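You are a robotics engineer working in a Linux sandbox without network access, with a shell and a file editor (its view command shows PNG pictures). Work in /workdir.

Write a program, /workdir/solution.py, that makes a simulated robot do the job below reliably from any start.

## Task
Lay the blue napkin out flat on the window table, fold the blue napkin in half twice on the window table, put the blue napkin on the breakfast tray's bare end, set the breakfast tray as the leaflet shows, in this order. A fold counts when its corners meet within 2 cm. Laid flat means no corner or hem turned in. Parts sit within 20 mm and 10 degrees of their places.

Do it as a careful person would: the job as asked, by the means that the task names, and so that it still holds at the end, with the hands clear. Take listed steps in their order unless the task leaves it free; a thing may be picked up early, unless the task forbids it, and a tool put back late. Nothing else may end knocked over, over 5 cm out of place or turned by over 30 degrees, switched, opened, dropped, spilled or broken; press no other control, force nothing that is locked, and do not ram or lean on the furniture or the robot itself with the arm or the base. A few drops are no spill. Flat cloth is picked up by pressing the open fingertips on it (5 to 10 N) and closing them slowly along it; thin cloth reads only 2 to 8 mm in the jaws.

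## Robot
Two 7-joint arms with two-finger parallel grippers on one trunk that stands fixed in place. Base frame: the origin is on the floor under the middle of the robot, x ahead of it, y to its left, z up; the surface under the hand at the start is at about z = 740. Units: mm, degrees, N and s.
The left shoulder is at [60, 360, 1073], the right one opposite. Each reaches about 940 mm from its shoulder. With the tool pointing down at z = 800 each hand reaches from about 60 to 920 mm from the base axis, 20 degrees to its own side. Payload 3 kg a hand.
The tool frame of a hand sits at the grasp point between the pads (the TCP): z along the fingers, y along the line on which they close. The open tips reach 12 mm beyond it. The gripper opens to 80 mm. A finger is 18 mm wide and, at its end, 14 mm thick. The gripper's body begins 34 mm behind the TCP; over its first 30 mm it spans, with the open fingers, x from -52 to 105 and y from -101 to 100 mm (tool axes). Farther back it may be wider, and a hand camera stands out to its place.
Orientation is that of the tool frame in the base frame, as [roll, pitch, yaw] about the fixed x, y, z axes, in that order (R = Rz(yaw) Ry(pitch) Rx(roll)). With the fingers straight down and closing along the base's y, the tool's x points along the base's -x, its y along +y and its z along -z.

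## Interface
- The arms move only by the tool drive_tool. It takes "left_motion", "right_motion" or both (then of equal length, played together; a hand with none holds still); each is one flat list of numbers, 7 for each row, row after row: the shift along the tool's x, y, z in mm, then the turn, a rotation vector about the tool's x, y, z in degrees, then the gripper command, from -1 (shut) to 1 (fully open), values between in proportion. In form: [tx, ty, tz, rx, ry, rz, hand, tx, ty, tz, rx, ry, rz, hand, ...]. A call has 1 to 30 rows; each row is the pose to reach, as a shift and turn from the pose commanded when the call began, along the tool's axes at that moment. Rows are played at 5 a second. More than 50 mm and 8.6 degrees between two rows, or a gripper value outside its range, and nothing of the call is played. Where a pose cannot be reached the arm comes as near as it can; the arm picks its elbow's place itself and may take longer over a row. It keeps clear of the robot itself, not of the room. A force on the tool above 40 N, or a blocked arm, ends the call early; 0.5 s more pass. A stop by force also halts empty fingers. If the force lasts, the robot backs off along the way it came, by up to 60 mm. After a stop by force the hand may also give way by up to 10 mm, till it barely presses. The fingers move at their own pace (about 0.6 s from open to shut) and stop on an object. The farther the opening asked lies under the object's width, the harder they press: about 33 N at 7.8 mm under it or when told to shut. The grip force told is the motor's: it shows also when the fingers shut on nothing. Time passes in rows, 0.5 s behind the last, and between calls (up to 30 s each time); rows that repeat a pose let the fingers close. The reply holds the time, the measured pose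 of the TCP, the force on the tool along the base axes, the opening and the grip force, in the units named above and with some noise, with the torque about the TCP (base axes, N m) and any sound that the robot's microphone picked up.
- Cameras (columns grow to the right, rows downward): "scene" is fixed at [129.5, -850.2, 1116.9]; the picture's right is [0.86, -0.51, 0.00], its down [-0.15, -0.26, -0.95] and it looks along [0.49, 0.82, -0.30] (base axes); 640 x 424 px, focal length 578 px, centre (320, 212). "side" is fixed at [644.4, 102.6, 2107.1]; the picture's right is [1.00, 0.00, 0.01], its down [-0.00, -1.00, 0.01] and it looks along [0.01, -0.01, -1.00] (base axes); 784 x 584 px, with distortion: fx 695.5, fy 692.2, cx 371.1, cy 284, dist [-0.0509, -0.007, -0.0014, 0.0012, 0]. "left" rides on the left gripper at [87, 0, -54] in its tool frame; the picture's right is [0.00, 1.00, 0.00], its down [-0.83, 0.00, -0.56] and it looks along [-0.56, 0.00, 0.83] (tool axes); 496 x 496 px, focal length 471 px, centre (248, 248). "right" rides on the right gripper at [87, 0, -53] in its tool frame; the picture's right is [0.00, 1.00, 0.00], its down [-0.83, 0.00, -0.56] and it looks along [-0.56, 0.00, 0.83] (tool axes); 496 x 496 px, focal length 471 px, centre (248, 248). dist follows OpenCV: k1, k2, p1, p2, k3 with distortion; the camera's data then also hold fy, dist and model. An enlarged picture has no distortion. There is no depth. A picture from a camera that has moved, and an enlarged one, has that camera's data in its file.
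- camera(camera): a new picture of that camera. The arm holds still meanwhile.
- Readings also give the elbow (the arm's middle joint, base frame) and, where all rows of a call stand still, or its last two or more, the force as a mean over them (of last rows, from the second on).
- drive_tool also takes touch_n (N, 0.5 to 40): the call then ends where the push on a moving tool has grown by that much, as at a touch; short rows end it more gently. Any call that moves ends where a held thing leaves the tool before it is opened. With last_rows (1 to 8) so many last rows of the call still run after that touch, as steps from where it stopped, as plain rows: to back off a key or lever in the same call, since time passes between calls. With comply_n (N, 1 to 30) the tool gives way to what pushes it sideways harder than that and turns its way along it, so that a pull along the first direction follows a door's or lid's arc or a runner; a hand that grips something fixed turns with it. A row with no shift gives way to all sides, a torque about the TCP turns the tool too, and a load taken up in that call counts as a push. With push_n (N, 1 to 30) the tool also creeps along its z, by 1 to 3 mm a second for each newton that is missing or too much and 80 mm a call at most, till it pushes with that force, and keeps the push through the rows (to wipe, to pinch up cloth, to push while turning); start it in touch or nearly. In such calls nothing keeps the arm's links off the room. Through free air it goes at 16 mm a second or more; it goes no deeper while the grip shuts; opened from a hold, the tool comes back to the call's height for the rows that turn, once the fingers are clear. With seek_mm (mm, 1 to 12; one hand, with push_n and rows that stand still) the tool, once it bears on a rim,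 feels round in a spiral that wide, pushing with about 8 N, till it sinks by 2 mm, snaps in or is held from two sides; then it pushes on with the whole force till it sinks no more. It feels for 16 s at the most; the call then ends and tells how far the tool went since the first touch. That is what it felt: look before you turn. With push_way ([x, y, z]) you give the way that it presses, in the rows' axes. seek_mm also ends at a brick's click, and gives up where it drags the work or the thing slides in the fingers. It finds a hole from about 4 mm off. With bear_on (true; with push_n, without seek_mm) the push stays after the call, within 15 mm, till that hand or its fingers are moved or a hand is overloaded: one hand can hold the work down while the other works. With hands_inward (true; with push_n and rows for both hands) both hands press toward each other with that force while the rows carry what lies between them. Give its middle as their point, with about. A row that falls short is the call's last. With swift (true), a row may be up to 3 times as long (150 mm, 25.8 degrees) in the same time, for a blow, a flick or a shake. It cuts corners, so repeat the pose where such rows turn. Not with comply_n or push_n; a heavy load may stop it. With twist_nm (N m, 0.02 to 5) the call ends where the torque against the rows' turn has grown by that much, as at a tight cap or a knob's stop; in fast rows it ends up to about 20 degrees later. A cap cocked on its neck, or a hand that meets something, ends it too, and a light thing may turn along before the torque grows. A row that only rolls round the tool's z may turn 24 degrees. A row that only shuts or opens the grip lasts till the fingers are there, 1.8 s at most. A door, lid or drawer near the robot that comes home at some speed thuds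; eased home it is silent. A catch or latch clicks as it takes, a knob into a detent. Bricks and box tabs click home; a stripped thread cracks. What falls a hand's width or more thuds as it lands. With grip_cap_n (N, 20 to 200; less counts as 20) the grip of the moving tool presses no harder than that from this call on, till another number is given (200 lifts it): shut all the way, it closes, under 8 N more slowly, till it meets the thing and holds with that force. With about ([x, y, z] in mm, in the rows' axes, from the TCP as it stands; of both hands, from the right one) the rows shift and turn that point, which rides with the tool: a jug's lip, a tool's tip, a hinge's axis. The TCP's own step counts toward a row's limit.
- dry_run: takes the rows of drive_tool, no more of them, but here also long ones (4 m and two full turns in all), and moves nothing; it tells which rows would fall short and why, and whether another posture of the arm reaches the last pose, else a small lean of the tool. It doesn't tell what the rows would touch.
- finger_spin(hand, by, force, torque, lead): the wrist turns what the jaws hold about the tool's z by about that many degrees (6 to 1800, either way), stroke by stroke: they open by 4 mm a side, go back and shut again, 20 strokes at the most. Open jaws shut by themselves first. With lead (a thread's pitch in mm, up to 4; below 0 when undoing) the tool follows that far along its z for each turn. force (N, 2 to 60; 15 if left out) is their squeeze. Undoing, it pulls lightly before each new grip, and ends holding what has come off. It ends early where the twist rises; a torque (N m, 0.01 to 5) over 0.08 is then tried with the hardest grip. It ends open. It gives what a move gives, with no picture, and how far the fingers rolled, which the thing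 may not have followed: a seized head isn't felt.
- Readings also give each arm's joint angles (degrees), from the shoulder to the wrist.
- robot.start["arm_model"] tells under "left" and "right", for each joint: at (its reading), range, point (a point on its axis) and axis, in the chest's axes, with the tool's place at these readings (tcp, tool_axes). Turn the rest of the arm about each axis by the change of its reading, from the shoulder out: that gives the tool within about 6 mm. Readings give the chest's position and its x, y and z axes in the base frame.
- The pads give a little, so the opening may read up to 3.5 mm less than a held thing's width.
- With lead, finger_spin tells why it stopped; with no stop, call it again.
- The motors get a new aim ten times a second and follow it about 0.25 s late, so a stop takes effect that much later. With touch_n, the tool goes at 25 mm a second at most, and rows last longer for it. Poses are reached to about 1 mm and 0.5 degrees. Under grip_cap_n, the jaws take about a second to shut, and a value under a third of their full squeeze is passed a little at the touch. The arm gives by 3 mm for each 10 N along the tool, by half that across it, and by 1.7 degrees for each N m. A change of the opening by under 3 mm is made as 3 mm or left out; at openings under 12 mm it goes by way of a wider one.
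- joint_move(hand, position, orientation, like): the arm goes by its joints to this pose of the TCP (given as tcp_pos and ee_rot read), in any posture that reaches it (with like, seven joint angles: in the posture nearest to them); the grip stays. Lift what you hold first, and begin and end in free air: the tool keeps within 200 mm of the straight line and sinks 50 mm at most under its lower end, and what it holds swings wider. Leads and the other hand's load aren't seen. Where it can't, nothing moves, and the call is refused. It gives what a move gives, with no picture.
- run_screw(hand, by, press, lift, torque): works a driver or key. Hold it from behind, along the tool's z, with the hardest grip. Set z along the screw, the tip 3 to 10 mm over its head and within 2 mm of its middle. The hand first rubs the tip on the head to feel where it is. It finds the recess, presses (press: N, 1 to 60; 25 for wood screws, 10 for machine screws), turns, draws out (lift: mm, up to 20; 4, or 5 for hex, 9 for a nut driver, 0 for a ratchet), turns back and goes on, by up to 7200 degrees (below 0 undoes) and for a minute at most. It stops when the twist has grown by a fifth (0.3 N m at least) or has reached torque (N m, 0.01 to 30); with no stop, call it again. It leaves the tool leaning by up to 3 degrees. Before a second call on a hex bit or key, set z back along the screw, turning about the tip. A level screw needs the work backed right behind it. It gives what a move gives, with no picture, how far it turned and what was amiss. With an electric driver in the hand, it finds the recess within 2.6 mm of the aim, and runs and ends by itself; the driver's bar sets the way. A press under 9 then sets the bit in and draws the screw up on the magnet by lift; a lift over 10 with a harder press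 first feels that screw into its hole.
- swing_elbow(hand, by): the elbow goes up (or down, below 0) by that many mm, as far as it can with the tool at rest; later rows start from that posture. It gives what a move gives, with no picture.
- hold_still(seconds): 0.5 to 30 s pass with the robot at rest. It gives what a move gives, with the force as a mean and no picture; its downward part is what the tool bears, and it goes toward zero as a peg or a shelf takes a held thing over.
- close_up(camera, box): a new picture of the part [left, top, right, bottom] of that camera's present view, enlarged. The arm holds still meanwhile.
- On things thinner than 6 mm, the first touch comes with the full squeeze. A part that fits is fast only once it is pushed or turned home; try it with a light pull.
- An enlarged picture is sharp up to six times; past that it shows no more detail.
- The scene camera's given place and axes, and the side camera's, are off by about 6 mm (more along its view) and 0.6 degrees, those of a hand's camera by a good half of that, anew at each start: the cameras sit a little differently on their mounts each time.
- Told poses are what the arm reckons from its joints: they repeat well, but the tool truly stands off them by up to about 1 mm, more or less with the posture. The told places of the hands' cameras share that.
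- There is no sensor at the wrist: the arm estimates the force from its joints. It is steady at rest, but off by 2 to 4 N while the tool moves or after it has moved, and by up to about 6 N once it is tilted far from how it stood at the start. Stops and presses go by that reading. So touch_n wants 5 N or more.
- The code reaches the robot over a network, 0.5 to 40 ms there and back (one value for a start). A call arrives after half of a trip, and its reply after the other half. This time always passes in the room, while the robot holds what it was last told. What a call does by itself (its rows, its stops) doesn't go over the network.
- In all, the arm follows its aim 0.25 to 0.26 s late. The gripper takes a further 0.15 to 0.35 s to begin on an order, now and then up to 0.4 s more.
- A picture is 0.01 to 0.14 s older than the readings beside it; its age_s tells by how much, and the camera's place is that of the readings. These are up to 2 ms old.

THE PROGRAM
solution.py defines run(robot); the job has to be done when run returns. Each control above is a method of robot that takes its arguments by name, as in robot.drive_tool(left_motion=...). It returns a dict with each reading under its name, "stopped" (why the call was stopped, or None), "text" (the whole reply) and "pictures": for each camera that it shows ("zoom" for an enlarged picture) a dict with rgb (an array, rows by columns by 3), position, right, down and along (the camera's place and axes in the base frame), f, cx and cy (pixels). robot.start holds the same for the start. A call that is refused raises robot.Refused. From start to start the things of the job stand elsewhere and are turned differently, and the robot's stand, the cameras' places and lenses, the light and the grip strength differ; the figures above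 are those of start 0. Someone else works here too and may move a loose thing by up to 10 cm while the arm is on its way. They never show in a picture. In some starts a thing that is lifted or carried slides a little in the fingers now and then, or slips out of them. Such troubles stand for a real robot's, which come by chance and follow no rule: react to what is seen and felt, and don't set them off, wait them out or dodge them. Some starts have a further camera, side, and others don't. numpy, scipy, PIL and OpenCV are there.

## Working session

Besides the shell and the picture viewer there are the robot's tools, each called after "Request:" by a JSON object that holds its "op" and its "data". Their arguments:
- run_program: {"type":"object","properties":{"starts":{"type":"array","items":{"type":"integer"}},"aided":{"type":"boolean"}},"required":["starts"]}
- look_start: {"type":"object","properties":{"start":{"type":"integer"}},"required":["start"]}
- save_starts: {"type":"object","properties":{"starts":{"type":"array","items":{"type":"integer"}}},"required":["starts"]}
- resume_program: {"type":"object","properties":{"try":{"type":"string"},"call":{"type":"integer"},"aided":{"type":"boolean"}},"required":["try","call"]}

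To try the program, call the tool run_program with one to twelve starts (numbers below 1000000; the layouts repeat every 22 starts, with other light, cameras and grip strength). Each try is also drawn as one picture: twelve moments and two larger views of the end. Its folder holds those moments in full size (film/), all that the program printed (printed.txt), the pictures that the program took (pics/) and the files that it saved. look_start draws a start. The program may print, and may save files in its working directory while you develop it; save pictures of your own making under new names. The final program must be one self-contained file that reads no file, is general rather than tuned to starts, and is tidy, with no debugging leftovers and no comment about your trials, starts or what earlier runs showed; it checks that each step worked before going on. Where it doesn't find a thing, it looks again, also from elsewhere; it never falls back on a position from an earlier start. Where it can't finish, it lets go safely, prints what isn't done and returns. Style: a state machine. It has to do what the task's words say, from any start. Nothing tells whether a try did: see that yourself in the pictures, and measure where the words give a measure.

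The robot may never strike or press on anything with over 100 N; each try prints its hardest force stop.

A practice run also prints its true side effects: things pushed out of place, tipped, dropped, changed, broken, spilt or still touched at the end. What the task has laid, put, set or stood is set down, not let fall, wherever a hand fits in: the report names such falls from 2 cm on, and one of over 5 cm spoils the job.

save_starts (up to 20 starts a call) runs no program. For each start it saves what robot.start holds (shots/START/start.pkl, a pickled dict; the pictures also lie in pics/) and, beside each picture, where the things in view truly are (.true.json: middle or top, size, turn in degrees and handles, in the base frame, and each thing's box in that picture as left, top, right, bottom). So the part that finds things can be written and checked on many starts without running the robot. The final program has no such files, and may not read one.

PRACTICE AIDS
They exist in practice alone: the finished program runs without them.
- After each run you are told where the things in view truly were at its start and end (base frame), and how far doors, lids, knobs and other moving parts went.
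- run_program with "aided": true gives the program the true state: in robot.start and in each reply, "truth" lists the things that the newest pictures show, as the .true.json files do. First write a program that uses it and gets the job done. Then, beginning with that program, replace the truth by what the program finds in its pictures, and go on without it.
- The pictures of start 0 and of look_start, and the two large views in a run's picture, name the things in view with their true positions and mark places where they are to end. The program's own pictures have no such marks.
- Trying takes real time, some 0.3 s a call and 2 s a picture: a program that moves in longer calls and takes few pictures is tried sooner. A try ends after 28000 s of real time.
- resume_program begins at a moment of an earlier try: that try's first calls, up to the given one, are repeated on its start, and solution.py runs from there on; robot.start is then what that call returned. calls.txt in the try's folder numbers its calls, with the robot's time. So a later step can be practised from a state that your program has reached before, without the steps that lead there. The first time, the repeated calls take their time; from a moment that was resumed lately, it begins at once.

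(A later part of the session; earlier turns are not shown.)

```bash
cd /workdir; ls; wc -l src/*.py dev/*.py; cat src/a_base.py src/b_arms.py
```

```text
dev
old
pics
runs
shots
solution.py
src
start0
view
   231 src/a_base.py
   186 src/b_arms.py
   135 src/c_cloth.py
   180 src/d_parts.py
   310 src/e_table.py
   367 src/f_drape.py
   204 src/h_job.py
    20 dev/at.py
    25 dev/col.py
    16 dev/crop.py
    25 dev/ct.py
    20 dev/data.py
    39 dev/dbg.py
    20 dev/dr.py
    10 dev/e1.py
    23 dev/e2.py
     8 dev/e3.py
    12 dev/e4.py
    17 dev/exp.py
   172 dev/exp009.py
    16 dev/exp013.py
    48 dev/expa.py
    23 dev/expc.py
    53 dev/fake.py
    31 dev/fing.py
    17 dev/fitt.py
    28 dev/fk.py
    12 dev/fs.py
    45 dev/fx.py
    74 dev/harness.py
   111 dev/lib.py
     5 dev/mk.py
    12 dev/mont.py
     6 dev/new.py
    12 dev/pk.py
    20 dev/prof.py
    12 dev/show.py
    13 dev/srch.py
    28 dev/sum.py
    16 dev/t.py
     6 dev/trayt.py
     8 dev/truth.py
  2616 total
import itertools
from collections import Counter, namedtuple
from functools import cached_property

import cv2
import numpy as np
from scipy import ndimage, optimize
from scipy.spatial import distance
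from scipy.spatial.transform import Rotation

HANDS = ("left", "right")
SIDE = {"left": 1.0, "right": -1.0}
OTHER = {"left": "right", "right": "left"}
TABLE = 740.0


class Setback(Exception):
    """A step has not come out as it should."""


# ---------------------------------------------------------------- geometry

def vec(*values):
    return np.array(values, float)


def norm(v):
    return float(np.linalg.norm(v))


def unit(v):
    return np.asarray(v, float) / max(norm(v), 1e-9)


def units(vectors):
    return vectors / (np.linalg.norm(vectors, axis=-1, keepdims=True) + 1e-9)


def heading(degrees):
    return vec(np.cos(np.radians(degrees)), np.sin(np.radians(degrees)))


def azimuth(v):
    return float(np.degrees(np.arctan2(v[1], v[0])))


def across(v):
    return vec(-v[1], v[0])


def wrap(angle, period=360.0):
    return (angle + period / 2) % period - period / 2


def at(xy, z):
    return vec(xy[0], xy[1], z)


def ramp(values, low, high):
    return np.clip((values - low) / (high - low), 0, 1)


def ring(xy, radius, z, count=16):
    angles = np.linspace(0, 2 * np.pi, count, endpoint=False)
    return np.c_[xy[0] + radius * np.cos(angles), xy[1] + radius * np.sin(angles), np.full(count, z)]


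def block(xs, ys, zs):
    return np.array(list(itertools.product(xs, ys, zs)), float)


def spin(degrees):
    c, s = heading(degrees)
    return np.array([(c, -s, 0), (s, c, 0), (0, 0, 1)])


def slope(direction):
    """The angle of a unit vector from the vertical, as a horizontal vector."""
    return unit(direction[:2]) * np.degrees(np.arccos(np.clip(direction[2], -1, 1)))


class Pose:
    """A hand pose: the fingers point down, roll by `yaw` about the vertical (0: they
    close along y, the camera is on the robot's side) and then lean by |lean| degrees
    toward the horizontal direction `lean`."""

    DOWN = np.diag([-1.0, 1.0, -1.0])

    def __init__(self, p, yaw=0.0, lean=(0.0, 0.0)):
        self.p = np.array(p, float)
        self.yaw = float(yaw)
        self.lean = np.array(lean, float)

    @staticmethod
    def swing(lean):
        return Rotation.from_rotvec([lean[1], -lean[0], 0.0], degrees=True).as_matrix()

    @classmethod
    def from_axes(cls, p, axes, near_yaw):
        lean = -slope(-axes[:, 2])
        yaw = azimuth(-(cls.swing(lean).T @ axes)[:, 0])
        return cls(p, near_yaw + wrap(yaw - near_yaw), lean)

    @cached_property
    def axes(self):
        return self.swing(self.lean) @ spin(self.yaw) @ self.DOWN

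    def carry(self, points):
        """Points of the tool frame in the base frame."""
        return self.p + points @ self.axes.T

    def moved(self, shift):
        return Pose(self.p + shift, self.yaw, self.lean)

    def raised(self, height):
        return self.moved(vec(0, 0, height))

    def placed(self, p):
        return Pose(p, self.yaw, self.lean)

    def toward(self, other, t):
        return Pose(self.p + (other.p - self.p) * t, self.yaw + (other.yaw - self.yaw) * t,
                    self.lean + (other.lean - self.lean) * t)


def climb(score, start, steps, rounds=5, count=150):
    """The arguments near `start` with the highest score, by a narrowing random search
    that begins with the rows of `steps` as its strides."""
    random = np.random.default_rng(0)
    offset, scatter = np.zeros(len(steps)), np.eye(len(steps))
    for size in [4 * count] + [count] * (rounds - 1):
        tries = np.vstack([offset, random.multivariate_normal(offset, scatter, size)])
        scores = score(start + tries @ steps)
        leaders = tries[np.argsort(-scores)[:count // 10]]
        scatter = 0.25 * scatter + 0.75 * np.cov(leaders.T)
        offset = leaders[0]
    return start + offset @ steps, float(scores.max())


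# ---------------------------------------------------------------- pictures

def disc(radius):
    return cv2.getStructuringElement(cv2.MORPH_ELLIPSE, (2 * radius + 1, 2 * radius + 1))


def lookup(image, pixels):
    return cv2.remap(image, np.ascontiguousarray(pixels, np.float32), None, cv2.INTER_LINEAR)


def largest_patch(mask):
    labels, _ = ndimage.label(mask)
    return labels == 1 + np.argmax(np.bincount(labels.ravel(), minlength=2)[1:])


class View:
    """A picture, the model of the camera that took it, and its colours and edges."""

    def __init__(self, picture, shift=0.0):
        self.rgb = picture["rgb"]
        self.origin = np.array(picture["position"], float) + shift
        self.axes = np.array([picture["right"], picture["down"], picture["along"]], float)
        self.focal = float(picture["f"])
        self.centre = vec(picture["cx"], picture["cy"]) - 0.5
        self.size = vec(self.rgb.shape[1], self.rgb.shape[0])
        self.free = np.ones(self.rgb.shape[:2], np.float32)
        red, green, blue = cv2.split(np.log(cv2.GaussianBlur(self.rgb.astype(np.float32), (0, 0), 0.7) + 6))
        warm, pale = red - green, green - blue
        self.colours = {
            "yellow": ramp(pale - warm, 0.18, 0.36),
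            "brown": ramp(warm, 0.2, 0.3) * ramp(pale, 0.3, 0.42) * ramp(pale - warm, 0.42, 0.28),
            "white": ramp(np.abs(warm + pale), 0.44, 0.24),
            "blue": ramp(-warm - pale, -0.05, 0.2),
            "red": ramp(warm - pale, 0.0, 0.1),
            "cork": ramp(pale - warm, 0.0, 0.1),
        }
        self.channels = cv2.merge([(red + green + blue) / 3, 1.5 * warm, 1.5 * pale])
        self.fields = {}

    def pixels(self, points):
        local = (np.asarray(points, float) - self.origin) @ self.axes.T
        return local[..., :2] / np.maximum(local[..., 2:], 1.0) * self.focal + self.centre

    def scale(self, point):
        """Pixels to the millimetre at that point."""
        return self.focal / norm(point - self.origin)

    def hide(self, body):
        """Leaves out the part of the picture that a convex body (a cloud of points) covers."""
        if ((body - self.origin) @ self.axes[2]).min() > 20:
            cv2.fillConvexPoly(self.free, cv2.convexHull(self.pixels(body).astype(np.int32)), 0.0)

    def field(self, blur):
        """Each pixel's edge direction, as a doubled angle, scaled to 1 on the crest of an edge."""
        if blur not in self.fields:
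            smooth = cv2.GaussianBlur(self.channels, (0, 0), 0.7)
            du, dv = (cv2.Sobel(smooth, cv2.CV_32F, *order) / 8 for order in ((1, 0), (0, 1)))
            crest = cv2.dilate((du * du + dv * dv).sum(2), disc(2)) + 0.02 ** 2
            field = cv2.merge([(du * du - dv * dv).sum(2) / crest, (2 * du * dv).sum(2) / crest])
            self.fields[blur] = cv2.GaussianBlur(field, (0, 0), blur) * np.float32(np.hypot(1, blur))
        return self.fields[blur]

    def edge_match(self, points, normals, blur):
        """How well each row of outline points lies on edges of the picture. The normals are
        those of the planes through the camera that touch the outline there."""
        pixels = self.pixels(points)
        u, v = np.moveaxis(units(normals @ self.axes[:2].T), -1, 0)
        field, free = lookup(self.field(blur), pixels), lookup(self.free, pixels) * normals.any(-1)
        match = field[..., 0] * (u * u - v * v) + field[..., 1] * 2 * u * v
        return (match * free).sum(1) / np.maximum(free.sum(1), 0.5 * free.shape[1])

    def colour_match(self, points, colour):
        pixels = self.pixels(points)
        free = lookup(self.free, pixels)
        return (lookup(self.colours[colour], pixels) * free).sum(1) / np.maximum(free.sum(1), 0.4 * free.shape[1])


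class TopView:
    """A picture redrawn as seen from above on a level surface; rows run along x, columns along y."""

    def __init__(self, view, low, high, z, cell=1.0):
        self.low, self.cell = np.array(low, float), cell
        self.xy = np.moveaxis(np.mgrid[low[0]:high[0]:cell, low[1]:high[1]:cell], 0, -1)
        self.pixels = view.pixels(np.dstack([self.xy, np.full(self.xy.shape[:2], z)]))
        self.seen = self.sample(view.free) > 0.99

    def sample(self, image):
        return lookup(image, self.pixels)

    def value(self, grid, xy):
        index = (np.atleast_2d(xy) - self.low) / self.cell
        return ndimage.map_coordinates(grid.astype(np.float32), np.moveaxis(index, -1, 0), order=0)


# ---------------------------------------------------------------- arms

FINGER_EDGE = np.array([(7.2, 13, 11.2), (7.2, 0, 11.2), (5.3, 0, 12.2), (2.0, 0, 12.6), (1.7, 0, 10.7), (-2.5, 0, 12.6),
                        (-6.3, 0, 12.2), (-8.5, 0, 10.7), (-9.6, 0, 8.8), (-9.9, 0, 6.1), (-6.6, 0, 2.2),
                        (-9.2, 0, 1.6), (-9.0, 0, -5.2)])
HAND_BODY = np.vstack([block((-26, -13, 0, 13, 26), np.linspace(-102, 102, 15), (-34,)),
                       block((-33, 33), np.linspace(-102, 102, 15), (-46, -70)),
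                       block((-52,), (-15, 15), (-42, -70)),
                       [(x, y, z) for x, z in ((50, -50), (70, -50), (80, -43), (90, -36), (98, -47), (105, -57), (84, -72))
                        for y in (-22, 0, 22)]])


def finger(opening, side, margin=0.0):
    """Points on a finger, in the tool frame."""
    wide = (-10 - margin, 0, 10 + margin)
    return np.vstack([block(wide, side * (opening / 2 + vec(-margin, thick + margin)), (z,))
                      for z, thick in ((12 + margin, 14), (0, 16), (-12, 20), (-24, 24), (-34, 27))])


class Arms:
    """Both arms: readings, reach and smooth moves through waypoints."""

    WRIST_BACK, WRIST_ASIDE, STRETCH = 207.0, 88.0, 703.0
    ROW_TURN = 8.0
    ROLL_RANGE = (-112.0, 202.0)

    def __init__(self, robot):
        self.robot = robot
        self.now = dict(robot.start)
        self.shoulder = {h: vec(60, 360 * SIDE[h], 1073) for h in HANDS}
        for hand, model in robot.start.get("arm_model", {}).items():
            self.shoulder[hand] = vec(*model["point"][0]) + robot.start["chest position"]
        self.mount_error = {h: np.zeros(3) for h in HANDS}
        self.finger_views = {h: [] for h in HANDS}
        self.opening = {h: 0.0 if self.now[h + "_grip_force"] > 5 else self.width(h) for h in HANDS}

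    def call(self, control, **arguments):
        reply = getattr(self.robot, control)(**arguments)
        self.now.update(reply)
        return reply

    def look(self, hand, area=None):
        """A picture of the hand's camera; with `area`, one enlarged to the box around these points."""
        pose = self.pose(hand)
        shift = pose.axes @ self.mount_error[hand]
        view = View(self.call("camera", camera=hand)["pictures"][hand], shift)
        if area is not None:
            pixels = np.clip(view.pixels(area), 0, view.size)
            box = [int(n) for n in (*pixels.min(0), *pixels.max(0))]
            if min(box[2] - box[0], box[3] - box[1]) > 60:
                view = View(self.call("close_up", camera=hand, box=box)["pictures"]["zoom"], shift)
        for side in (-1, 1):
            view.hide(pose.carry(finger(self.width(hand), side, 1.5)))
        return view

    def calibrate(self, hand):
        """Finds how far the camera sits off its told place, from where it sees the open fingertips."""
        pose = self.pose(hand)
        self.finger_views[hand].append((View(self.call("camera", camera=hand)["pictures"][hand]), pose))
        pieces = [(a + (b - a) * t + vec(0, self.width(hand) / 2, 0), b - a) for a, b in zip(FINGER_EDGE, FINGER_EDGE[1:])
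                  for t in np.arange(0.5, norm(b - a)) / norm(b - a)]
        points, tangents = (np.vstack([part, part * (1, -1, 1)]) for part in map(np.array, zip(*pieces)))

        def score(errors, blur):
            total = 0
            for view, seen_from in self.finger_views[hand]:
                edge = seen_from.carry(points - errors[:, None])
                total += view.edge_match(edge, np.cross(edge - view.origin, tangents @ seen_from.axes.T), blur)
            return total / len(self.finger_views[hand])

        error = np.zeros(3)
        for blur, stride in ((6, 3.5), (2, 1.2), (0.7, 0.4)):
            error, match = climb(lambda errors: score(errors, blur), error, np.eye(3) * stride, rounds=7, count=200)
        if match > 0.3:
            self.mount_error[hand] = error
        return match

    def width(self, hand):
        return float(self.now[hand + "_width"])

    def force(self, hand):
        return np.array(self.now[hand + "_force"], float)

    def bearing(self, hand, p):
        return azimuth(p[:2] - self.shoulder[hand][:2])

    def pose(self, hand):
        p = np.array(self.now[hand + "_tcp_pos"], float)
        axes = Rotation.from_euler("xyz", self.now[hand + "_ee_rot"], degrees=True).as_matrix()
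        wrist_roll = self.now[hand + "_joint angles"][6]
        return Pose.from_axes(p, axes, self.bearing(hand, p) + SIDE[hand] * wrist_roll)

    def stretch(self, hand, pose):
        """The distance from shoulder to wrist that the pose asks for."""
        fingers = pose.axes[:, 2]
        arm = pose.p - self.WRIST_BACK * fingers - self.shoulder[hand]
        along = arm @ fingers
        return float(np.hypot(along, norm(arm - along * fingers) - self.WRIST_ASIDE))

    def can_roll(self, hand, pose):
        roll = SIDE[hand] * (self.bearing(hand, pose.p) - pose.yaw)
        return self.ROLL_RANGE[0] <= roll <= self.ROLL_RANGE[1]

    def reachable(self, hand, pose):
        return self.stretch(hand, pose) <= self.STRETCH and self.can_roll(hand, pose)

    def apart(self, one, other):
        """Whether two hands, with their wrists, have room beside each other in these poses."""
        wrists = [pose.p - np.outer((150, 200, 250), pose.axes[:, 2]) for pose in (one, other)]
        bodies = [pose.carry(HAND_BODY) for pose in (one, other)]
        return (distance.cdist(*wrists).min() > 195 and distance.cdist(*bodies).min() > 25
                and min(distance.cdist(wrists[0], bodies[1]).min(), distance.cdist(wrists[1], bodies[0]).min()) > 95)

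    def within_reach(self, hand, pose):
        """The pose, leant outward as far as the arm needs to get there."""
        outward = heading(self.bearing(hand, pose.p))

        def leant(angle):
            return Pose(pose.p, pose.yaw, pose.lean + outward * angle)

        def excess(angle):
            return self.stretch(hand, leant(angle)) - self.STRETCH - 3

        if excess(0) <= 0:
            return pose
        most = max(5.0, 55.0 - pose.lean @ outward)
        return leant(optimize.brentq(excess, 0, most, xtol=0.05) if excess(most) < 0 else most)

    def rows_along(self, routes, speed, ease):
        """Cuts the routes into rows of bounded length; the hands pass their waypoints together."""
        hands = list(routes)
        fine = {h: [self.pose(h)] for h in hands}
        last = {h: fine[h][0] for h in hands}
        for leg in range(max(len(route) for route in routes.values())):
            ends = {h: routes[h][min(leg, len(routes[h]) - 1)] for h in hands}
            count = 1 + int(max(max(norm(ends[h].p - last[h].p) / 8, abs(ends[h].yaw - last[h].yaw) / 2,
                                    norm(ends[h].lean - last[h].lean) / 2) for h in hands))
            for h in hands:
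                fine[h] += [self.within_reach(h, last[h].toward(ends[h], (i + 1) / count))
                            for i in range(count)]
            last = ends
        cost = np.max([[max(norm(b.p - a.p) / (speed / 5),
                            (abs(b.yaw - a.yaw) ** 2 + norm(b.lean - a.lean) ** 2) ** 0.5 / (self.ROW_TURN - 0.8))
                        for a, b in zip(fine[h], fine[h][1:])] for h in hands], 0)
        done = np.concatenate([[0], np.cumsum(cost + 1e-9)])
        count = max(1, int(np.ceil(done[-1])) + ease)
        index = np.arange(count)
        weights = np.minimum(1, np.minimum(index + 1, count - index) / (ease + 1))
        while weights.sum() < done[-1]:
            weights = np.insert(weights, len(weights) // 2, 1.0)
        marks = np.interp(np.cumsum(weights) / weights.sum() * done[-1], done, np.arange(len(done)))
        lower = np.minimum(marks.astype(int), len(done) - 2)
        return {h: [fine[h][i].toward(fine[h][i + 1], m - i) for i, m in zip(lower, marks)] for h in hands}

    def play(self, rows, openings, **options):
        """Plays poses and openings row by row; gives the reason of an early stop, if any."""
        count = len(next(iter(rows.values())))
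        for first in range(0, count, 30):
            motions = {}
            for hand, poses in rows.items():
                here = self.pose(hand)
                numbers = []
                for pose, opening in zip(poses[first:first + 30], openings[hand][first:first + 30]):
                    turn = Rotation.from_matrix(here.axes.T @ pose.axes).as_rotvec(degrees=True)
                    numbers += [*(here.axes.T @ (pose.p - here.p)), *turn, np.clip(opening / 40 - 1, -1, 1)]
                    self.opening[hand] = opening
                motions[hand + "_motion"] = [float(n) for n in numbers]
            reply = self.call("drive_tool", **motions, **options)
            if reply["stopped"]:
                return reply["stopped"]
        return None

    def move(self, routes, speed=220.0, ease=1, opening=None, dwell=0, **options):
        """Moves one or both hands through their waypoints. `opening` maps a hand to the
        width that it takes on the way."""
        rows = self.rows_along(routes, speed, ease)
        rows = {h: poses + poses[-1:] * dwell for h, poses in rows.items()}
        openings = {h: [(opening or {}).get(h, self.opening[h])] * len(rows[h]) for h in rows}
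        return self.play(rows, openings, **options)

    def grip(self, hands, widths, **options):
        """Steps the jaws of the given hands through the widths, standing still."""
        rows = {h: [self.pose(h)] * len(widths) for h in hands}
        return self.play(rows, {h: list(widths) for h in hands}, **options)
```

```bash
cd /workdir; cat src/c_cloth.py src/f_drape.py
```

```text
# ---------------------------------------------------------------- seeing the napkin

CLOTH = 325.0
Spot = namedtuple("Spot", "point inward")


class Hem(namedtuple("Hem", "left right inward")):
    """A straight stretch of the napkin's rim; its ends are named as seen from the robot."""

    @property
    def length(self):
        return norm(self.left - self.right)


class Outline(TopView):
    """The napkin's outline on a level surface."""

    def __init__(self, view, low, high, z):
        super().__init__(view, low, high, z)
        smooth = cv2.GaussianBlur(view.rgb.astype(np.float32), (0, 0), 0.8)
        self.blueness = self.sample((smooth[..., 2] - smooth[..., 0]) / (smooth.sum(2) + 30))
        values = self.blueness[self.seen]
        if (values > 0.08).sum() < 1500 or (values < 0).sum() < 1500:
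            raise Setback("the napkin is not in sight")
        level = np.clip((np.percentile(values[values > 0.08], 70) + np.median(values[values < 0])) / 2, 0.01, 0.09)
        blue = cv2.morphologyEx(((self.blueness > level) & self.seen).astype(np.uint8), cv2.MORPH_OPEN, disc(2))
        joined = cv2.morphologyEx(np.pad(blue, 20), cv2.MORPH_CLOSE, disc(15))[20:-20, 20:-20]
        self.mask = ndimage.binary_fill_holes(largest_patch(joined))
        self.points = self.xy[self.mask]
        if len(self.points) < 2500:
            raise Setback("the napkin is not in sight")
        self.contour = cv2.findContours(self.mask.astype(np.uint8), cv2.RETR_EXTERNAL, cv2.CHAIN_APPROX_NONE)[0][0]
        self.rim = self.contour[:, 0, ::-1] + self.low
        clear = cv2.erode(np.pad(self.seen.astype(np.uint8), 1), disc(4))[1:-1, 1:-1]
        self.sure = self.value(clear, self.rim) > 0

    def wedge(self, tip, radius=24.0):
        """The outline's angle at a point of its rim, and the direction into the cloth."""
        offsets = self.points - tip
        near = offsets[np.hypot(*offsets.T) < radius]
        return 360 * len(near) / (np.pi * radius ** 2), unit(near.mean(0) if len(near) else offsets.mean(0))

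    def spot(self, point, radius=24.0):
        return Spot(point, self.wedge(point, radius)[1])

    def tips(self):
        """The outline's tips, those most like a corner first."""
        kernel = disc(22).astype(np.float32)
        share = cv2.filter2D(self.mask.astype(np.float32), -1, kernel / kernel.sum(), borderType=cv2.BORDER_CONSTANT)
        rim = self.rim[self.sure]
        angles, found = 360 * self.value(share, rim), []
        for i in np.argsort(angles):
            if angles[i] < 150 and all(norm(rim[i] - rim[j]) > 35 for j in found):
                found.append(i)
        return [self.spot(rim[i]) for i in sorted(found, key=lambda i: abs(angles[i] - 75))]

    def hems(self):
        """The straight stretches of the rim that run with the napkin's stripes, the longest first."""
        slopes = (cv2.Sobel(self.blueness, cv2.CV_32F, 0, 1) + 1j * cv2.Sobel(self.blueness, cv2.CV_32F, 1, 0))[self.mask]
        vertices = cv2.approxPolyDP(self.contour, 5, True)[:, 0, ::-1] + self.low
        found = []
        for a, b in zip(vertices, np.roll(vertices, -1, 0)):
            if norm(b - a) < 70:
                continue
            run = np.array([a, (a + b) / 2, b])
            for _ in range(2):
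                middle = run.mean(0)
                along = np.linalg.svd(run - middle, full_matrices=False)[2][0]
                beside = np.abs((self.rim - middle) @ across(along))
                start = np.argmin(np.hypot(*(self.rim - middle).T))
                order = np.roll(np.arange(len(beside)), -start)
                close = (beside < 9)[order] & self.sure[order]
                run = self.rim[order[np.minimum.accumulate(close) | np.minimum.accumulate(close[::-1])[::-1]]]
                if len(run) < 50:
                    break
            else:
                inward = across(along) * np.sign(self.wedge(self.rim[start])[1] @ across(along))
                along = across(inward) * (1 if inward[0] > 0 else -1)
                reach, inset = (run - middle) @ along, (run - middle) @ inward
                depth, place = (self.points - middle) @ inward, (self.points - middle) @ along
                band = slopes[(depth > 8) & (depth < 70) & (place > reach.min() + 8) & (place < reach.max() - 8)]
                band = band / complex(*along)
                with_stripes = (band ** 4 / (np.abs(band) ** 2 + 1e-9)).real.sum() / ((np.abs(band) ** 2).sum() + 1e-9)
                if with_stripes > 0.45:
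                    found.append(Hem(run[np.argmax(reach - 0.5 * inset)], run[np.argmin(reach + 0.5 * inset)], inward))
        found.sort(key=lambda hem: -hem.length)
        return [hem for i, hem in enumerate(found) if all(hem.inward @ other.inward < 0.95 for other in found[:i])]


class Sheet:
    """The rectangle that the napkin covers: `along` is its axis nearest to x, `size` its usual
    extents along and across that axis and `span` its greatest."""

    def __init__(self, outline):
        box = cv2.boxPoints(cv2.minAreaRect(outline.points.astype(np.float32))).astype(float)
        self.along = heading(wrap(azimuth(box[1] - box[0]), 90))
        self.axes = np.array([self.along, across(self.along)])
        self.local = outline.points @ self.axes.T
        self.bounds = np.array([self.extent(axis, self.local) for axis in (0, 1)])
        self.centre, self.size = self.bounds.mean(1) @ self.axes, self.bounds[:, 1] - self.bounds[:, 0] + 1
        self.span = np.ptp(self.local, axis=0) + 1
        self.whole = bool(outline.sure.mean() > 0.98)
        rim = outline.rim @ self.axes.T
        self.dent = float(np.minimum(rim - self.bounds[:, 0], self.bounds[:, 1] - rim).min(1).max())
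        ways = np.array([(-1, -1), (1, -1), (1, 1), (-1, 1)])
        corners = [outline.points[np.argmax(self.local @ way)] for way in ways]
        self.corners = self.centre + (ways * self.size / 2) @ self.axes
        self.cuts = vec(*((self.corners[i] - corners[i]) @ unit(ways[i] @ self.axes) for i in range(4)))
        self.sides = [norm(corners[i] - corners[i - 1]) for i in range(4)]
        self.diagonals = [norm(corners[i] - corners[i + 2]) for i in range(2)]

    @staticmethod
    def extent(axis, local):
        """Where most lines of points along that axis begin and end."""
        lines = np.round(local[:, 1 - axis]).astype(int)
        return vec(*(np.median(extreme(local[:, axis], lines, np.unique(lines))) for extreme in (ndimage.minimum, ndimage.maximum)))

    def middle_of(self, side):
        """The middle of the left (1) or the right (-1) edge."""
        x = self.extent(0, self.local[np.abs(self.local[:, 1] - self.bounds[1, int(side > 0)]) < 55]).mean()
        y = self.extent(1, self.local[np.abs(self.local[:, 0] - x) < 45])[int(side > 0)]
        return vec(x, y) @ self.axes

    def is_flat(self):
        return (self.whole and self.size.min() > CLOTH - 10 and min(self.sides) > CLOTH - 18 and self.dent < 14
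                and self.cuts.max() < 11 and np.ptp(self.diagonals) < 18)

    def is_strip(self):
        return (self.whole and (np.sort(self.size) > (CLOTH / 2 - 12, CLOTH - 20)).all()
                and (np.sort(self.span) < (CLOTH / 2 + 25, CLOTH + 30)).all())

    def is_square(self):
        return self.whole and self.size.min() > CLOTH / 2 - 14 and self.span.max() < CLOTH / 2 + 35


# ---------------------------------------------------------------- handling the napkin

class Pair:
    """Both hands as they hold the napkin, to be moved as one."""

    def __init__(self, arms, slack):
        self.poses = {hand: arms.pose(hand) for hand in HANDS}
        left, right = (self.poses[hand].p for hand in HANDS)
        self.middle, self.span = (left + right) / 2, norm(left - right) - slack
        self.angle = 90 + wrap(azimuth(left - right) - 90)

    def station(self, middle, angle=90.0, lean=0.0):
        """Their poses about a new middle, with the line between them turned to `angle`."""
        spread = heading(angle) * min(16.0, max(0.0, 270 - self.span) / 4)
        return {hand: Pose(middle + at(heading(angle) * SIDE[hand] * self.span / 2, 0), pose.yaw + angle - self.angle,
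                           vec(lean, 0) - SIDE[hand] * spread) for hand, pose in self.poses.items()}

    def swing(self, height, middle, angle=90.0, lean=0.0):
        """The stations that rise to `height` over the table and then lead to that middle and angle."""
        start = at(self.middle, TABLE + height)
        return [self.station(start + (middle - start) * t, self.angle + (angle - self.angle) * t, lean * t)
                for t in np.linspace(0, 1, 7)]


class Draper:
    """Pinches, lays out, folds and carries the napkin."""

    PRESS = 8.0
    JAWS, INSET = 48.0, 11.0

    def __init__(self, workplace):
        self.place, self.arms = workplace, workplace.arms

    def point(self, x, y, z):
        """A point given from the table's front edge, the middle of its free part and its top."""
        return vec(self.place.edge + x, self.place.lane + y, TABLE + z)

    def outline(self, hand, z=TABLE + 1):
        place, view = self.place, self.arms.look(hand)
        if BOWL in place.things:
            bowl = place.things[BOWL]
            view.hide(bowl.place + 1.25 * (bowl.points() - bowl.place))
        outline = Outline(view, (place.edge - 12, place.middle - 270), (place.far + 30, place.tray.high[1] + 20), z)
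        keep(outline, view) #D
        return outline

    def overview(self):
        """The napkin's outline, seen from over the free part of the table or else from over the tray."""
        self.place.withdraw(*HANDS, left=Pose(self.point(15, 10, 380)))
        try:
            outline = self.outline("left")
            if not self.place.tray.covers(outline.points.mean(0)):
                return outline
        except Setback:
            pass
        return self.tray_view()

    def tray_view(self):
        self.place.withdraw(*HANDS)
        return self.outline("left", Tray.FLOOR + 3)

    def watch(self):
        """The right hand's view of what trails from the left hand."""
        self.place.withdraw("right", right=Pose(self.point(15, -30, 360)))
        return self.outline("right")

    def stances(self, hand, point, closing, opening, turn=0.0):
        """The poses, best first and with their costs, in which level fingertips close along `closing`
        at the point, and from which the hand can still turn by `turn` degrees."""
        arms, place, found = self.arms, self.place, []
        bearing = arms.bearing(hand, point)
        for yaw, slant in itertools.product(azimuth(closing) + np.arange(-450, 451, 180), np.arange(-40, 41, 4)):
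            pose = Pose(at(point, place.floor(point) + 15), yaw, heading(yaw) * slant)
            pressed = pose.moved(6 * pose.axes[:, 2])
            if arms.reachable(hand, pressed) and all(arms.can_roll(hand, Pose(pose.p, yaw + turn + play)) for play in (-15, 15)):
                room = place.clearance(pose, np.linspace(0, opening, 3), place.others())
                if room > 4:
                    roll = abs(yaw + turn / 2 - bearing + 45 * SIDE[hand])
                    found.append((max(0, 14 - room) ** 2 / 14 + 0.005 * slant ** 2 + 0.01 * roll, pose))
        return sorted(found, key=lambda choice: choice[0])

    def best_pair(self, lefts, rights):
        """The cheapest of the stances of both hands that keep clear of each other, or None."""
        for (_, left), (_, right) in sorted(itertools.product(lefts, rights), key=lambda pair: pair[0][0] + pair[1][0]):
            if self.arms.apart(left, right):
                return {"left": left, "right": right}
        return None

    def touch_down(self, poses, opening, force):
        arms = self.arms
        self.place.approach({hand: pose.raised(50) for hand, pose in poses.items()}, opening)
        arms.move({hand: [pose] for hand, pose in poses.items()}, speed=150)
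        if any(norm(arms.pose(hand).p - pose.p) > 9 for hand, pose in poses.items()):
            raise Setback("a hand has not come down on the napkin")
        for rows in (4, 3):
            arms.grip(list(poses), [opening] * rows, push_n=force)
            if min(arms.force(hand)[2] for hand in poses) > force - 2:
                break

    def pinch(self, poses, opening, toward=None, force=PRESS):
        """Presses the open fingertips on the cloth and shuts them; with `toward`, the finger on that
        side stays where it is. Tells whether all the hands hold cloth."""
        arms = self.arms
        self.touch_down(poses, opening, force)
        widths = np.linspace(opening, 0, 5)[1:]
        shifts = {hand: at(toward[hand], 0) if toward else np.zeros(3) for hand in poses}
        rows = {hand: [arms.pose(hand).moved(shifts[hand] * (opening - width) / 2) for width in widths] for hand in poses}
        arms.play(rows, {hand: list(widths) for hand in poses}, push_n=force)
        arms.move({hand: [arms.pose(hand).raised(25)] for hand in poses}, speed=120, ease=0)
        log('pinched', opening, hands(), cloth()) #D
        return self.holds(*poses)

    def holds(self, *hands):
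        return all(self.arms.opening[hand] == 0 and self.arms.width(hand) > 0.6 for hand in hands)

    def carry(self, stations, speed=200.0, ease=1, dwell=0):
        """Takes the napkin through the stations, each a pose for every hand that holds it."""
        arms, hands = self.arms, list(stations[0])
        rows = arms.rows_along({hand: [station[hand] for station in stations] for hand in hands}, speed, ease)
        rows = {hand: poses + poses[-1:] * dwell for hand, poses in rows.items()}
        for _ in range(3):
            stop = arms.play(rows, {hand: [0] * len(rows[hand]) for hand in hands})
            if not self.holds(*hands):
                raise Setback("the napkin has slipped out")
            if not stop:
                return
            reached = np.argmin([norm(pose.p - arms.pose(hands[0]).p) for pose in rows[hands[0]]])
            rows = {hand: poses[reached:] for hand, poses in rows.items()}
        raise Setback(f"the napkin has not come along: {stop}")

    def let_go(self, *hands, opening=40):
        self.arms.grip(hands, [opening / 2, opening])
        self.arms.move({hand: [self.arms.pose(hand).raised(60)] for hand in hands})

    def put_down(self):
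        """Lays down whatever the hands still hold, on the free part of the table."""
        arms, holder = self.arms, next((hand for hand in HANDS if self.holds(hand)), None)
        if holder is None:
            return
        here = arms.pose(holder)
        if here.p[2] < TABLE + 60 and here.p[0] > self.place.edge + 20:
            self.let_go(*HANDS)
            return
        arms.grip([OTHER[holder]], [40])
        self.place.withdraw(OTHER[holder])
        route = [Pose(self.point(310, 50 * SIDE[holder], 45), -30 * SIDE[holder])]
        if here.p[0] < self.place.edge + 200:
            route = [here.placed(at(here.p, TABLE + 420)), Pose(self.point(40, 0, 400), route[0].yaw)] + route
        arms.move({holder: route})
        self.let_go(holder)

    def pinch_point(self, spot):
        return spot.point + spot.inward * (self.INSET + self.JAWS / 2)

    def pinch_rim(self, hand, spots, turn=0.0):
        """Pinches the rim at the first of the spots that the hand can get at; gives that spot,
        or None after a miss."""
        other = self.arms.pose(OTHER[hand])
        for spot in spots:
            for _, pose in self.stances(hand, self.pinch_point(spot), spot.inward, self.JAWS, turn):
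                if self.arms.apart(pose, other):
                    return spot if self.pinch({hand: pose}, self.JAWS, {hand: spot.inward}) else None
        raise Setback("no place on the napkin's rim can be pinched")

    def draw_out(self, twist):
        """Hangs the napkin from the left hand and draws it over the table's edge, so that a corner trails."""
        self.place.withdraw("right")
        here = self.arms.pose("left")
        route = [here.raised(100), Pose(self.point(95, 0, 470), (here.yaw + twist - 90) / 2, (15, -10)),
                 Pose(self.point(-75, -20, 455), twist - 90), Pose(self.point(-75, -20, 290), twist - 90),
                 Pose(self.point(135, 0, 270), twist - 70), Pose(self.point(330, 215, 135), -40, (10, -25))]
        self.carry([{"left": pose} for pose in route[:2]], ease=2)
        self.carry([{"left": pose} for pose in route[2:]])

    def trailing_tip(self, outline):
        """The point of the outline farthest from the left hand, and its distance."""
        held = self.arms.pose("left").p
        offsets = outline.points - held[:2]
        tip = outline.points[np.argmax(np.hypot(*offsets.T) * (offsets @ vec(0.6, 0.8) < 0))]
        return tip, norm(at(tip, TABLE) - held)

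    def side_spots(self, outline, tip):
        """Spots on the hems that run from the trailing corner, those farthest up first."""
        held = self.arms.pose("left").p[:2]
        right_side, choices = -across(unit(held - tip)), []
        for hem in outline.hems():
            start, end = sorted((hem.left, hem.right), key=lambda point: norm(point - tip))
            along = unit(end - start)
            if norm(start - tip) < 35:
                choices += [(reach + 40 * (along @ right_side > 0), Spot(start + along * reach + hem.inward * 10, -along))
                            for reach in np.arange(hem.length - 5, 85, -30)]
        rim = outline.rim[outline.sure]
        for point in rim[np.abs(np.hypot(*(rim - tip).T) - 75) < 0.7]:
            aside, inward = (point - tip) @ right_side, outline.spot(point, 18).inward
            back = across(inward) * np.sign(across(inward) @ (tip - point))
            choices.append((abs(aside) + 15 * (aside > 0), Spot(point + inward * 11 - back * 33, back)))
        return [spot for _, spot in sorted(choices, key=lambda choice: -choice[0]) if spot.point[0] > self.place.edge + 20]

    def open_up(self):
        """Draws the napkin over the table's edge with both hands and lets go with the right, so that
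        a neighbour of the corner in the left hand trails."""
        arms, pair = self.arms, Pair(self.arms, slack=8)
        self.carry(pair.swing(130, self.point(60, 0, 310)), ease=2, dwell=1)
        end = pair.station(self.point(300, 0, 75), lean=15)
        self.carry([pair.station(self.point(x, 0, z)) for x, z in ((-45, 300), (-45, 80), (110, 75))] + [end], 180)
        log('opened', hands(), cloth()) #D
        arms.grip(["right"], [20, 40])
        left = Pose(end["left"].p + vec(5, 20, 35), end["left"].yaw, (10, -28))
        arms.move({"right": [arms.pose("right").raised(70)], "left": [left]})

    def neighbour_spots(self, outline):
        """The tips that may be corners next to the one in the left hand, the likeliest first."""
        held = self.arms.pose("left").p
        tips = [(abs(norm(at(tip.point, TABLE) - held) - 285), tip) for tip in outline.tips()
                if tip.point[0] < held[0] - 110 and outline.wedge(tip.point)[0] < 130]
        log('neighbours', [(I(t.point), round(norm(at(t.point, TABLE) - held))) for _, t in tips]) #D
        return [tip for miss, tip in sorted(tips, key=lambda choice: choice[0]) if miss < 60]

    def take_hem(self, outline, hem):
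        """Pinches both ends of the near or the far hem, at a corner along its diagonal if that can be
        done; tells whether the hands can get at them."""
        along, choices, inward = unit(hem.left - hem.right), {hand: [] for hand in HANDS}, {}
        shares = (1.0, 0.5, 0.0) if hem.length > 280 else (0.4, 0.0)
        for (hand, end), share in itertools.product(zip(HANDS, (hem.left, hem.right)), shares):
            slant = share * np.clip((180 - outline.wedge(end)[0]) / 90, 0, 1)
            spot = Spot(end - along * SIDE[hand] * 13 * (1 - slant), unit(hem.inward - along * SIDE[hand] * slant))
            for cost, pose in self.stances(hand, self.pinch_point(spot), spot.inward, self.JAWS, wrap(90 - azimuth(along))):
                choices[hand].append((cost + 4 * (1 - share), pose))
                inward[pose] = spot.inward
        poses = self.best_pair(*choices.values())
        if poses and not self.pinch(poses, self.JAWS, {hand: inward[pose] for hand, pose in poses.items()}):
            raise Setback("the pinch has missed the napkin")
        return bool(poses)

    def hang(self, middle, lean):
        """Lifts the napkin with both hands and draws them apart till the hem between them is all but taut."""
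        arms, pair, pulls = self.arms, Pair(self.arms, slack=14), []
        self.carry(pair.swing(130, middle, lean=lean), ease=2)
        while pair.span < CLOTH - 30 and not (len(pulls) > 1 and pulls[-1] - min(pulls) > 2.5):
            pair.span += 10
            self.carry([pair.station(middle, lean=lean)], ease=0, dwell=2)
            pulls.append((arms.force("right")[1] - arms.force("left")[1]) / 2)
        pair.span -= 8
        log('taut', round(pair.span), np.round(pulls, 1), hands(), cloth()) #D
        return pair

    def lay_away(self):
        """Draws the napkin by its far hem over the table's edge and lays it down."""
        pair = self.hang(self.point(110, 0, 345), 0)
        self.carry([pair.station(self.point(x, 0, z)) for x, z in ((-55, 335), (-55, 170), (125, 100), (305, 28))], speed=170)
        log('laid away', hands(), cloth()) #D
        self.let_go(*HANDS)

    def lay_toward(self):
        """Lays the napkin from the far side, and leaves the held hem hanging over the table's edge."""
        pair = self.hang(self.point(200, 0, 345), 15)
        self.carry([pair.station(self.point(x, 0, z), lean=lean) for x, z, lean in
                    ((350, 330, 38), (345, 295, 38), (95, 55, 10), (-15, 28, 0))], speed=150)
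        log('laid toward', hands(), cloth()) #D
        self.let_go(*HANDS)

    def slide(self, hem):
        """Presses on the napkin near its far hem and draws it from the table's edge to the middle."""
        arms, place, choices, ways = self.arms, self.place, {hand: [] for hand in HANDS}, {}
        along, middle = unit(hem.left - hem.right), (hem.left + hem.right) / 2
        for hand, depth, angle in itertools.product(HANDS, (50, 80, 110), range(0, 180, 20)):
            aside = SIDE[hand] * min(hem.length / 2 - 12, 120)
            goal = self.point(CLOTH + 19 - depth, aside, 0)
            way = at(goal[:2] - middle - along * aside - hem.inward * depth, 0)
            for cost, pose in self.stances(hand, goal, heading(angle), 0)[:3]:
                if all(place.clearance(pose.moved(-way * t), [0], place.others()) > 5 for t in (0.3, 0.6, 1)):
                    choices[hand].append((cost + depth / 15, pose))
                    ways[pose] = way
        ends = self.best_pair(*choices.values())
        if ends is None:
            raise Setback("the hands cannot get at the napkin's far hem")
        log('slide', [I([*(p.p - ways[p]), p.yaw, *p.lean]) for p in ends.values()]) #D
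        self.touch_down({hand: end.moved(-ways[end]) for hand, end in ends.items()}, 0, 10)
        count = int(max(norm(ways[end]) for end in ends.values()) / 14) + 1
        rows = {hand: [arms.pose(hand).moved(ways[end] * (i + 1) / count) for i in range(count)] for hand, end in ends.items()}
        arms.play(rows, dict.fromkeys(HANDS, [0] * count), push_n=10)
        log('slid', hands(), cloth()) #D
        arms.move({hand: [arms.pose(hand).raised(50)] for hand in HANDS})

    def smooth(self, sheet, index):
        """One hand holds the near hem down while the other strokes along it, out over a corner that is turned over."""
        arms, corner = self.arms, sheet.corners[index]
        hand = "left" if corner[1] > sheet.centre[1] else "right"
        anchor, outward = OTHER[hand], across(sheet.along) * SIDE[hand]
        end, length = corner + sheet.along * 20 - outward * 4, 1.5 * sheet.cuts[index] + 35
        way = at(outward * length, 0)
        stances = {hand: [(cost, pose.moved(-way)) for cost, pose in self.stances(hand, end, sheet.along, 0)],
                   anchor: self.stances(anchor, end - outward * (CLOTH - 20), sheet.along, 0)}
        poses = self.best_pair(stances["left"], stances["right"])
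        if poses is None:
            raise Setback("the hands cannot get at the napkin's corner")
        self.touch_down(poses, 0, 4)
        arms.grip([anchor], [0] * 5, push_n=16, bear_on=True)
        here = arms.pose(hand)
        arms.play({hand: [here.moved(way * t) for t in np.linspace(0, 1, 13)[1:]]}, {hand: [0] * 12}, push_n=4)
        log('stroked', hands(), cloth()) #D
        for lifted in (hand, anchor):
            arms.move({lifted: [arms.pose(lifted).raised(50)]})

    def take_middle(self, sheet, opening, insets, bias=0.0, force=PRESS):
        """Pinches the middles of the sheet's left and right edges."""
        points = {hand: sheet.middle_of(SIDE[hand]) - across(sheet.along) * SIDE[hand] * insets[hand] + sheet.along * bias
                  for hand in HANDS}
        poses = self.best_pair(*(self.stances(hand, points[hand], sheet.along, opening, -azimuth(sheet.along)) for hand in HANDS))
        if poses is None:
            raise Setback("the hands cannot get at the napkin's middle")
        log('middles', I(list(points.values())), [I([p.yaw, *p.lean]) for p in poses.values()], cloth()) #D
        if not self.pinch(poses, opening, force=force):
            raise Setback("the pinch has missed the napkin")

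    def comb(self, pair, end):
        """Draws the hanging halves over the table's edge, which keeps their corners from turning under."""
        self.carry(pair.swing(190, self.point(-45, 0, 190)), 150)
        log('hangs', cloth()) #D
        self.carry([pair.station(self.point(x, 0, z)) for x, z in ((-45, 70), (60, 50), (end, 24))], 130)
        log('combed', hands(), cloth()) #D

    def fold_once(self, sheet):
        """Lifts the napkin by its middle line, so that the halves hang together, and lays them down."""
        self.take_middle(sheet, 56, dict(left=11, right=11), bias=-5)
        self.comb(Pair(self.arms, slack=4), 245)
        self.let_go(*HANDS, opening=30)

    def push(self, sheet, goal, angle):
        """Presses the open fingertips on the folded napkin, slides its middle to `goal` and turns it by `angle`."""
        arms = self.arms
        choices = [(cost + arms.stretch(hand, pose) / 100, hand, pose) for hand in HANDS for way in sheet.axes
                   for cost, pose in self.stances(hand, sheet.centre, way, 80, angle)
                   if norm(pose.lean) * abs(angle) < 500 and arms.reachable(hand, pose.moved(at(goal - sheet.centre, -5)))]
        if not choices:
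            raise Setback("the hands cannot get at the napkin's middle")
        _, hand, pose = min(choices, key=lambda choice: choice[0])
        self.place.withdraw(OTHER[hand])
        self.touch_down({hand: pose}, 80, 8)
        here = arms.pose(hand)
        end = Pose(here.p + at(goal - sheet.centre, 0), here.yaw + angle, spin(angle)[:2, :2] @ here.lean)
        count = 2 + int(max(abs(angle) / 6.5, norm(goal - sheet.centre) / 10))
        arms.play({hand: [here.toward(end, (i + 1) / count) for i in range(count)]}, {hand: [80] * count}, push_n=8)
        log('pushed', hands(), cloth()) #D
        arms.move({hand: [arms.pose(hand).raised(50)]})

    def fold_again(self, sheet):
        """Lifts the strip by its middle line and lays it down away from the robot."""
        self.take_middle(sheet, 79, dict(left=13, right=15), bias=-5, force=9)
        self.comb(Pair(self.arms, slack=2), 200)
        self.let_go(*HANDS)

    def shift(self, sheet, goal):
        """Carries the folded napkin by its far edge and draws it over the tray's rim till its middle is at `goal`."""
        along = self.place.tray.along
        stances = self.stances("left", sheet.centre + sheet.along * (sheet.size[0] / 2 - 24), sheet.along, 64)
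        if not stances or not self.pinch({"left": stances[0][1]}, 64, force=9):
            raise Setback("the pinch has missed the napkin")
        here = self.arms.pose("left")
        yaw = here.yaw + azimuth(along) - azimuth(sheet.along)
        self.carry([{"left": here.raised(150)}], 120)
        self.carry([{"left": Pose(at(goal + along * x, Tray.FLOOR + z), yaw)}
                    for x, z in ((-190, 180), (-190, 80), (-80, 58), (37, 27))], 130)
        log('shift laid', hands(), cloth()) #D
        self.let_go("left", opening=50)
```

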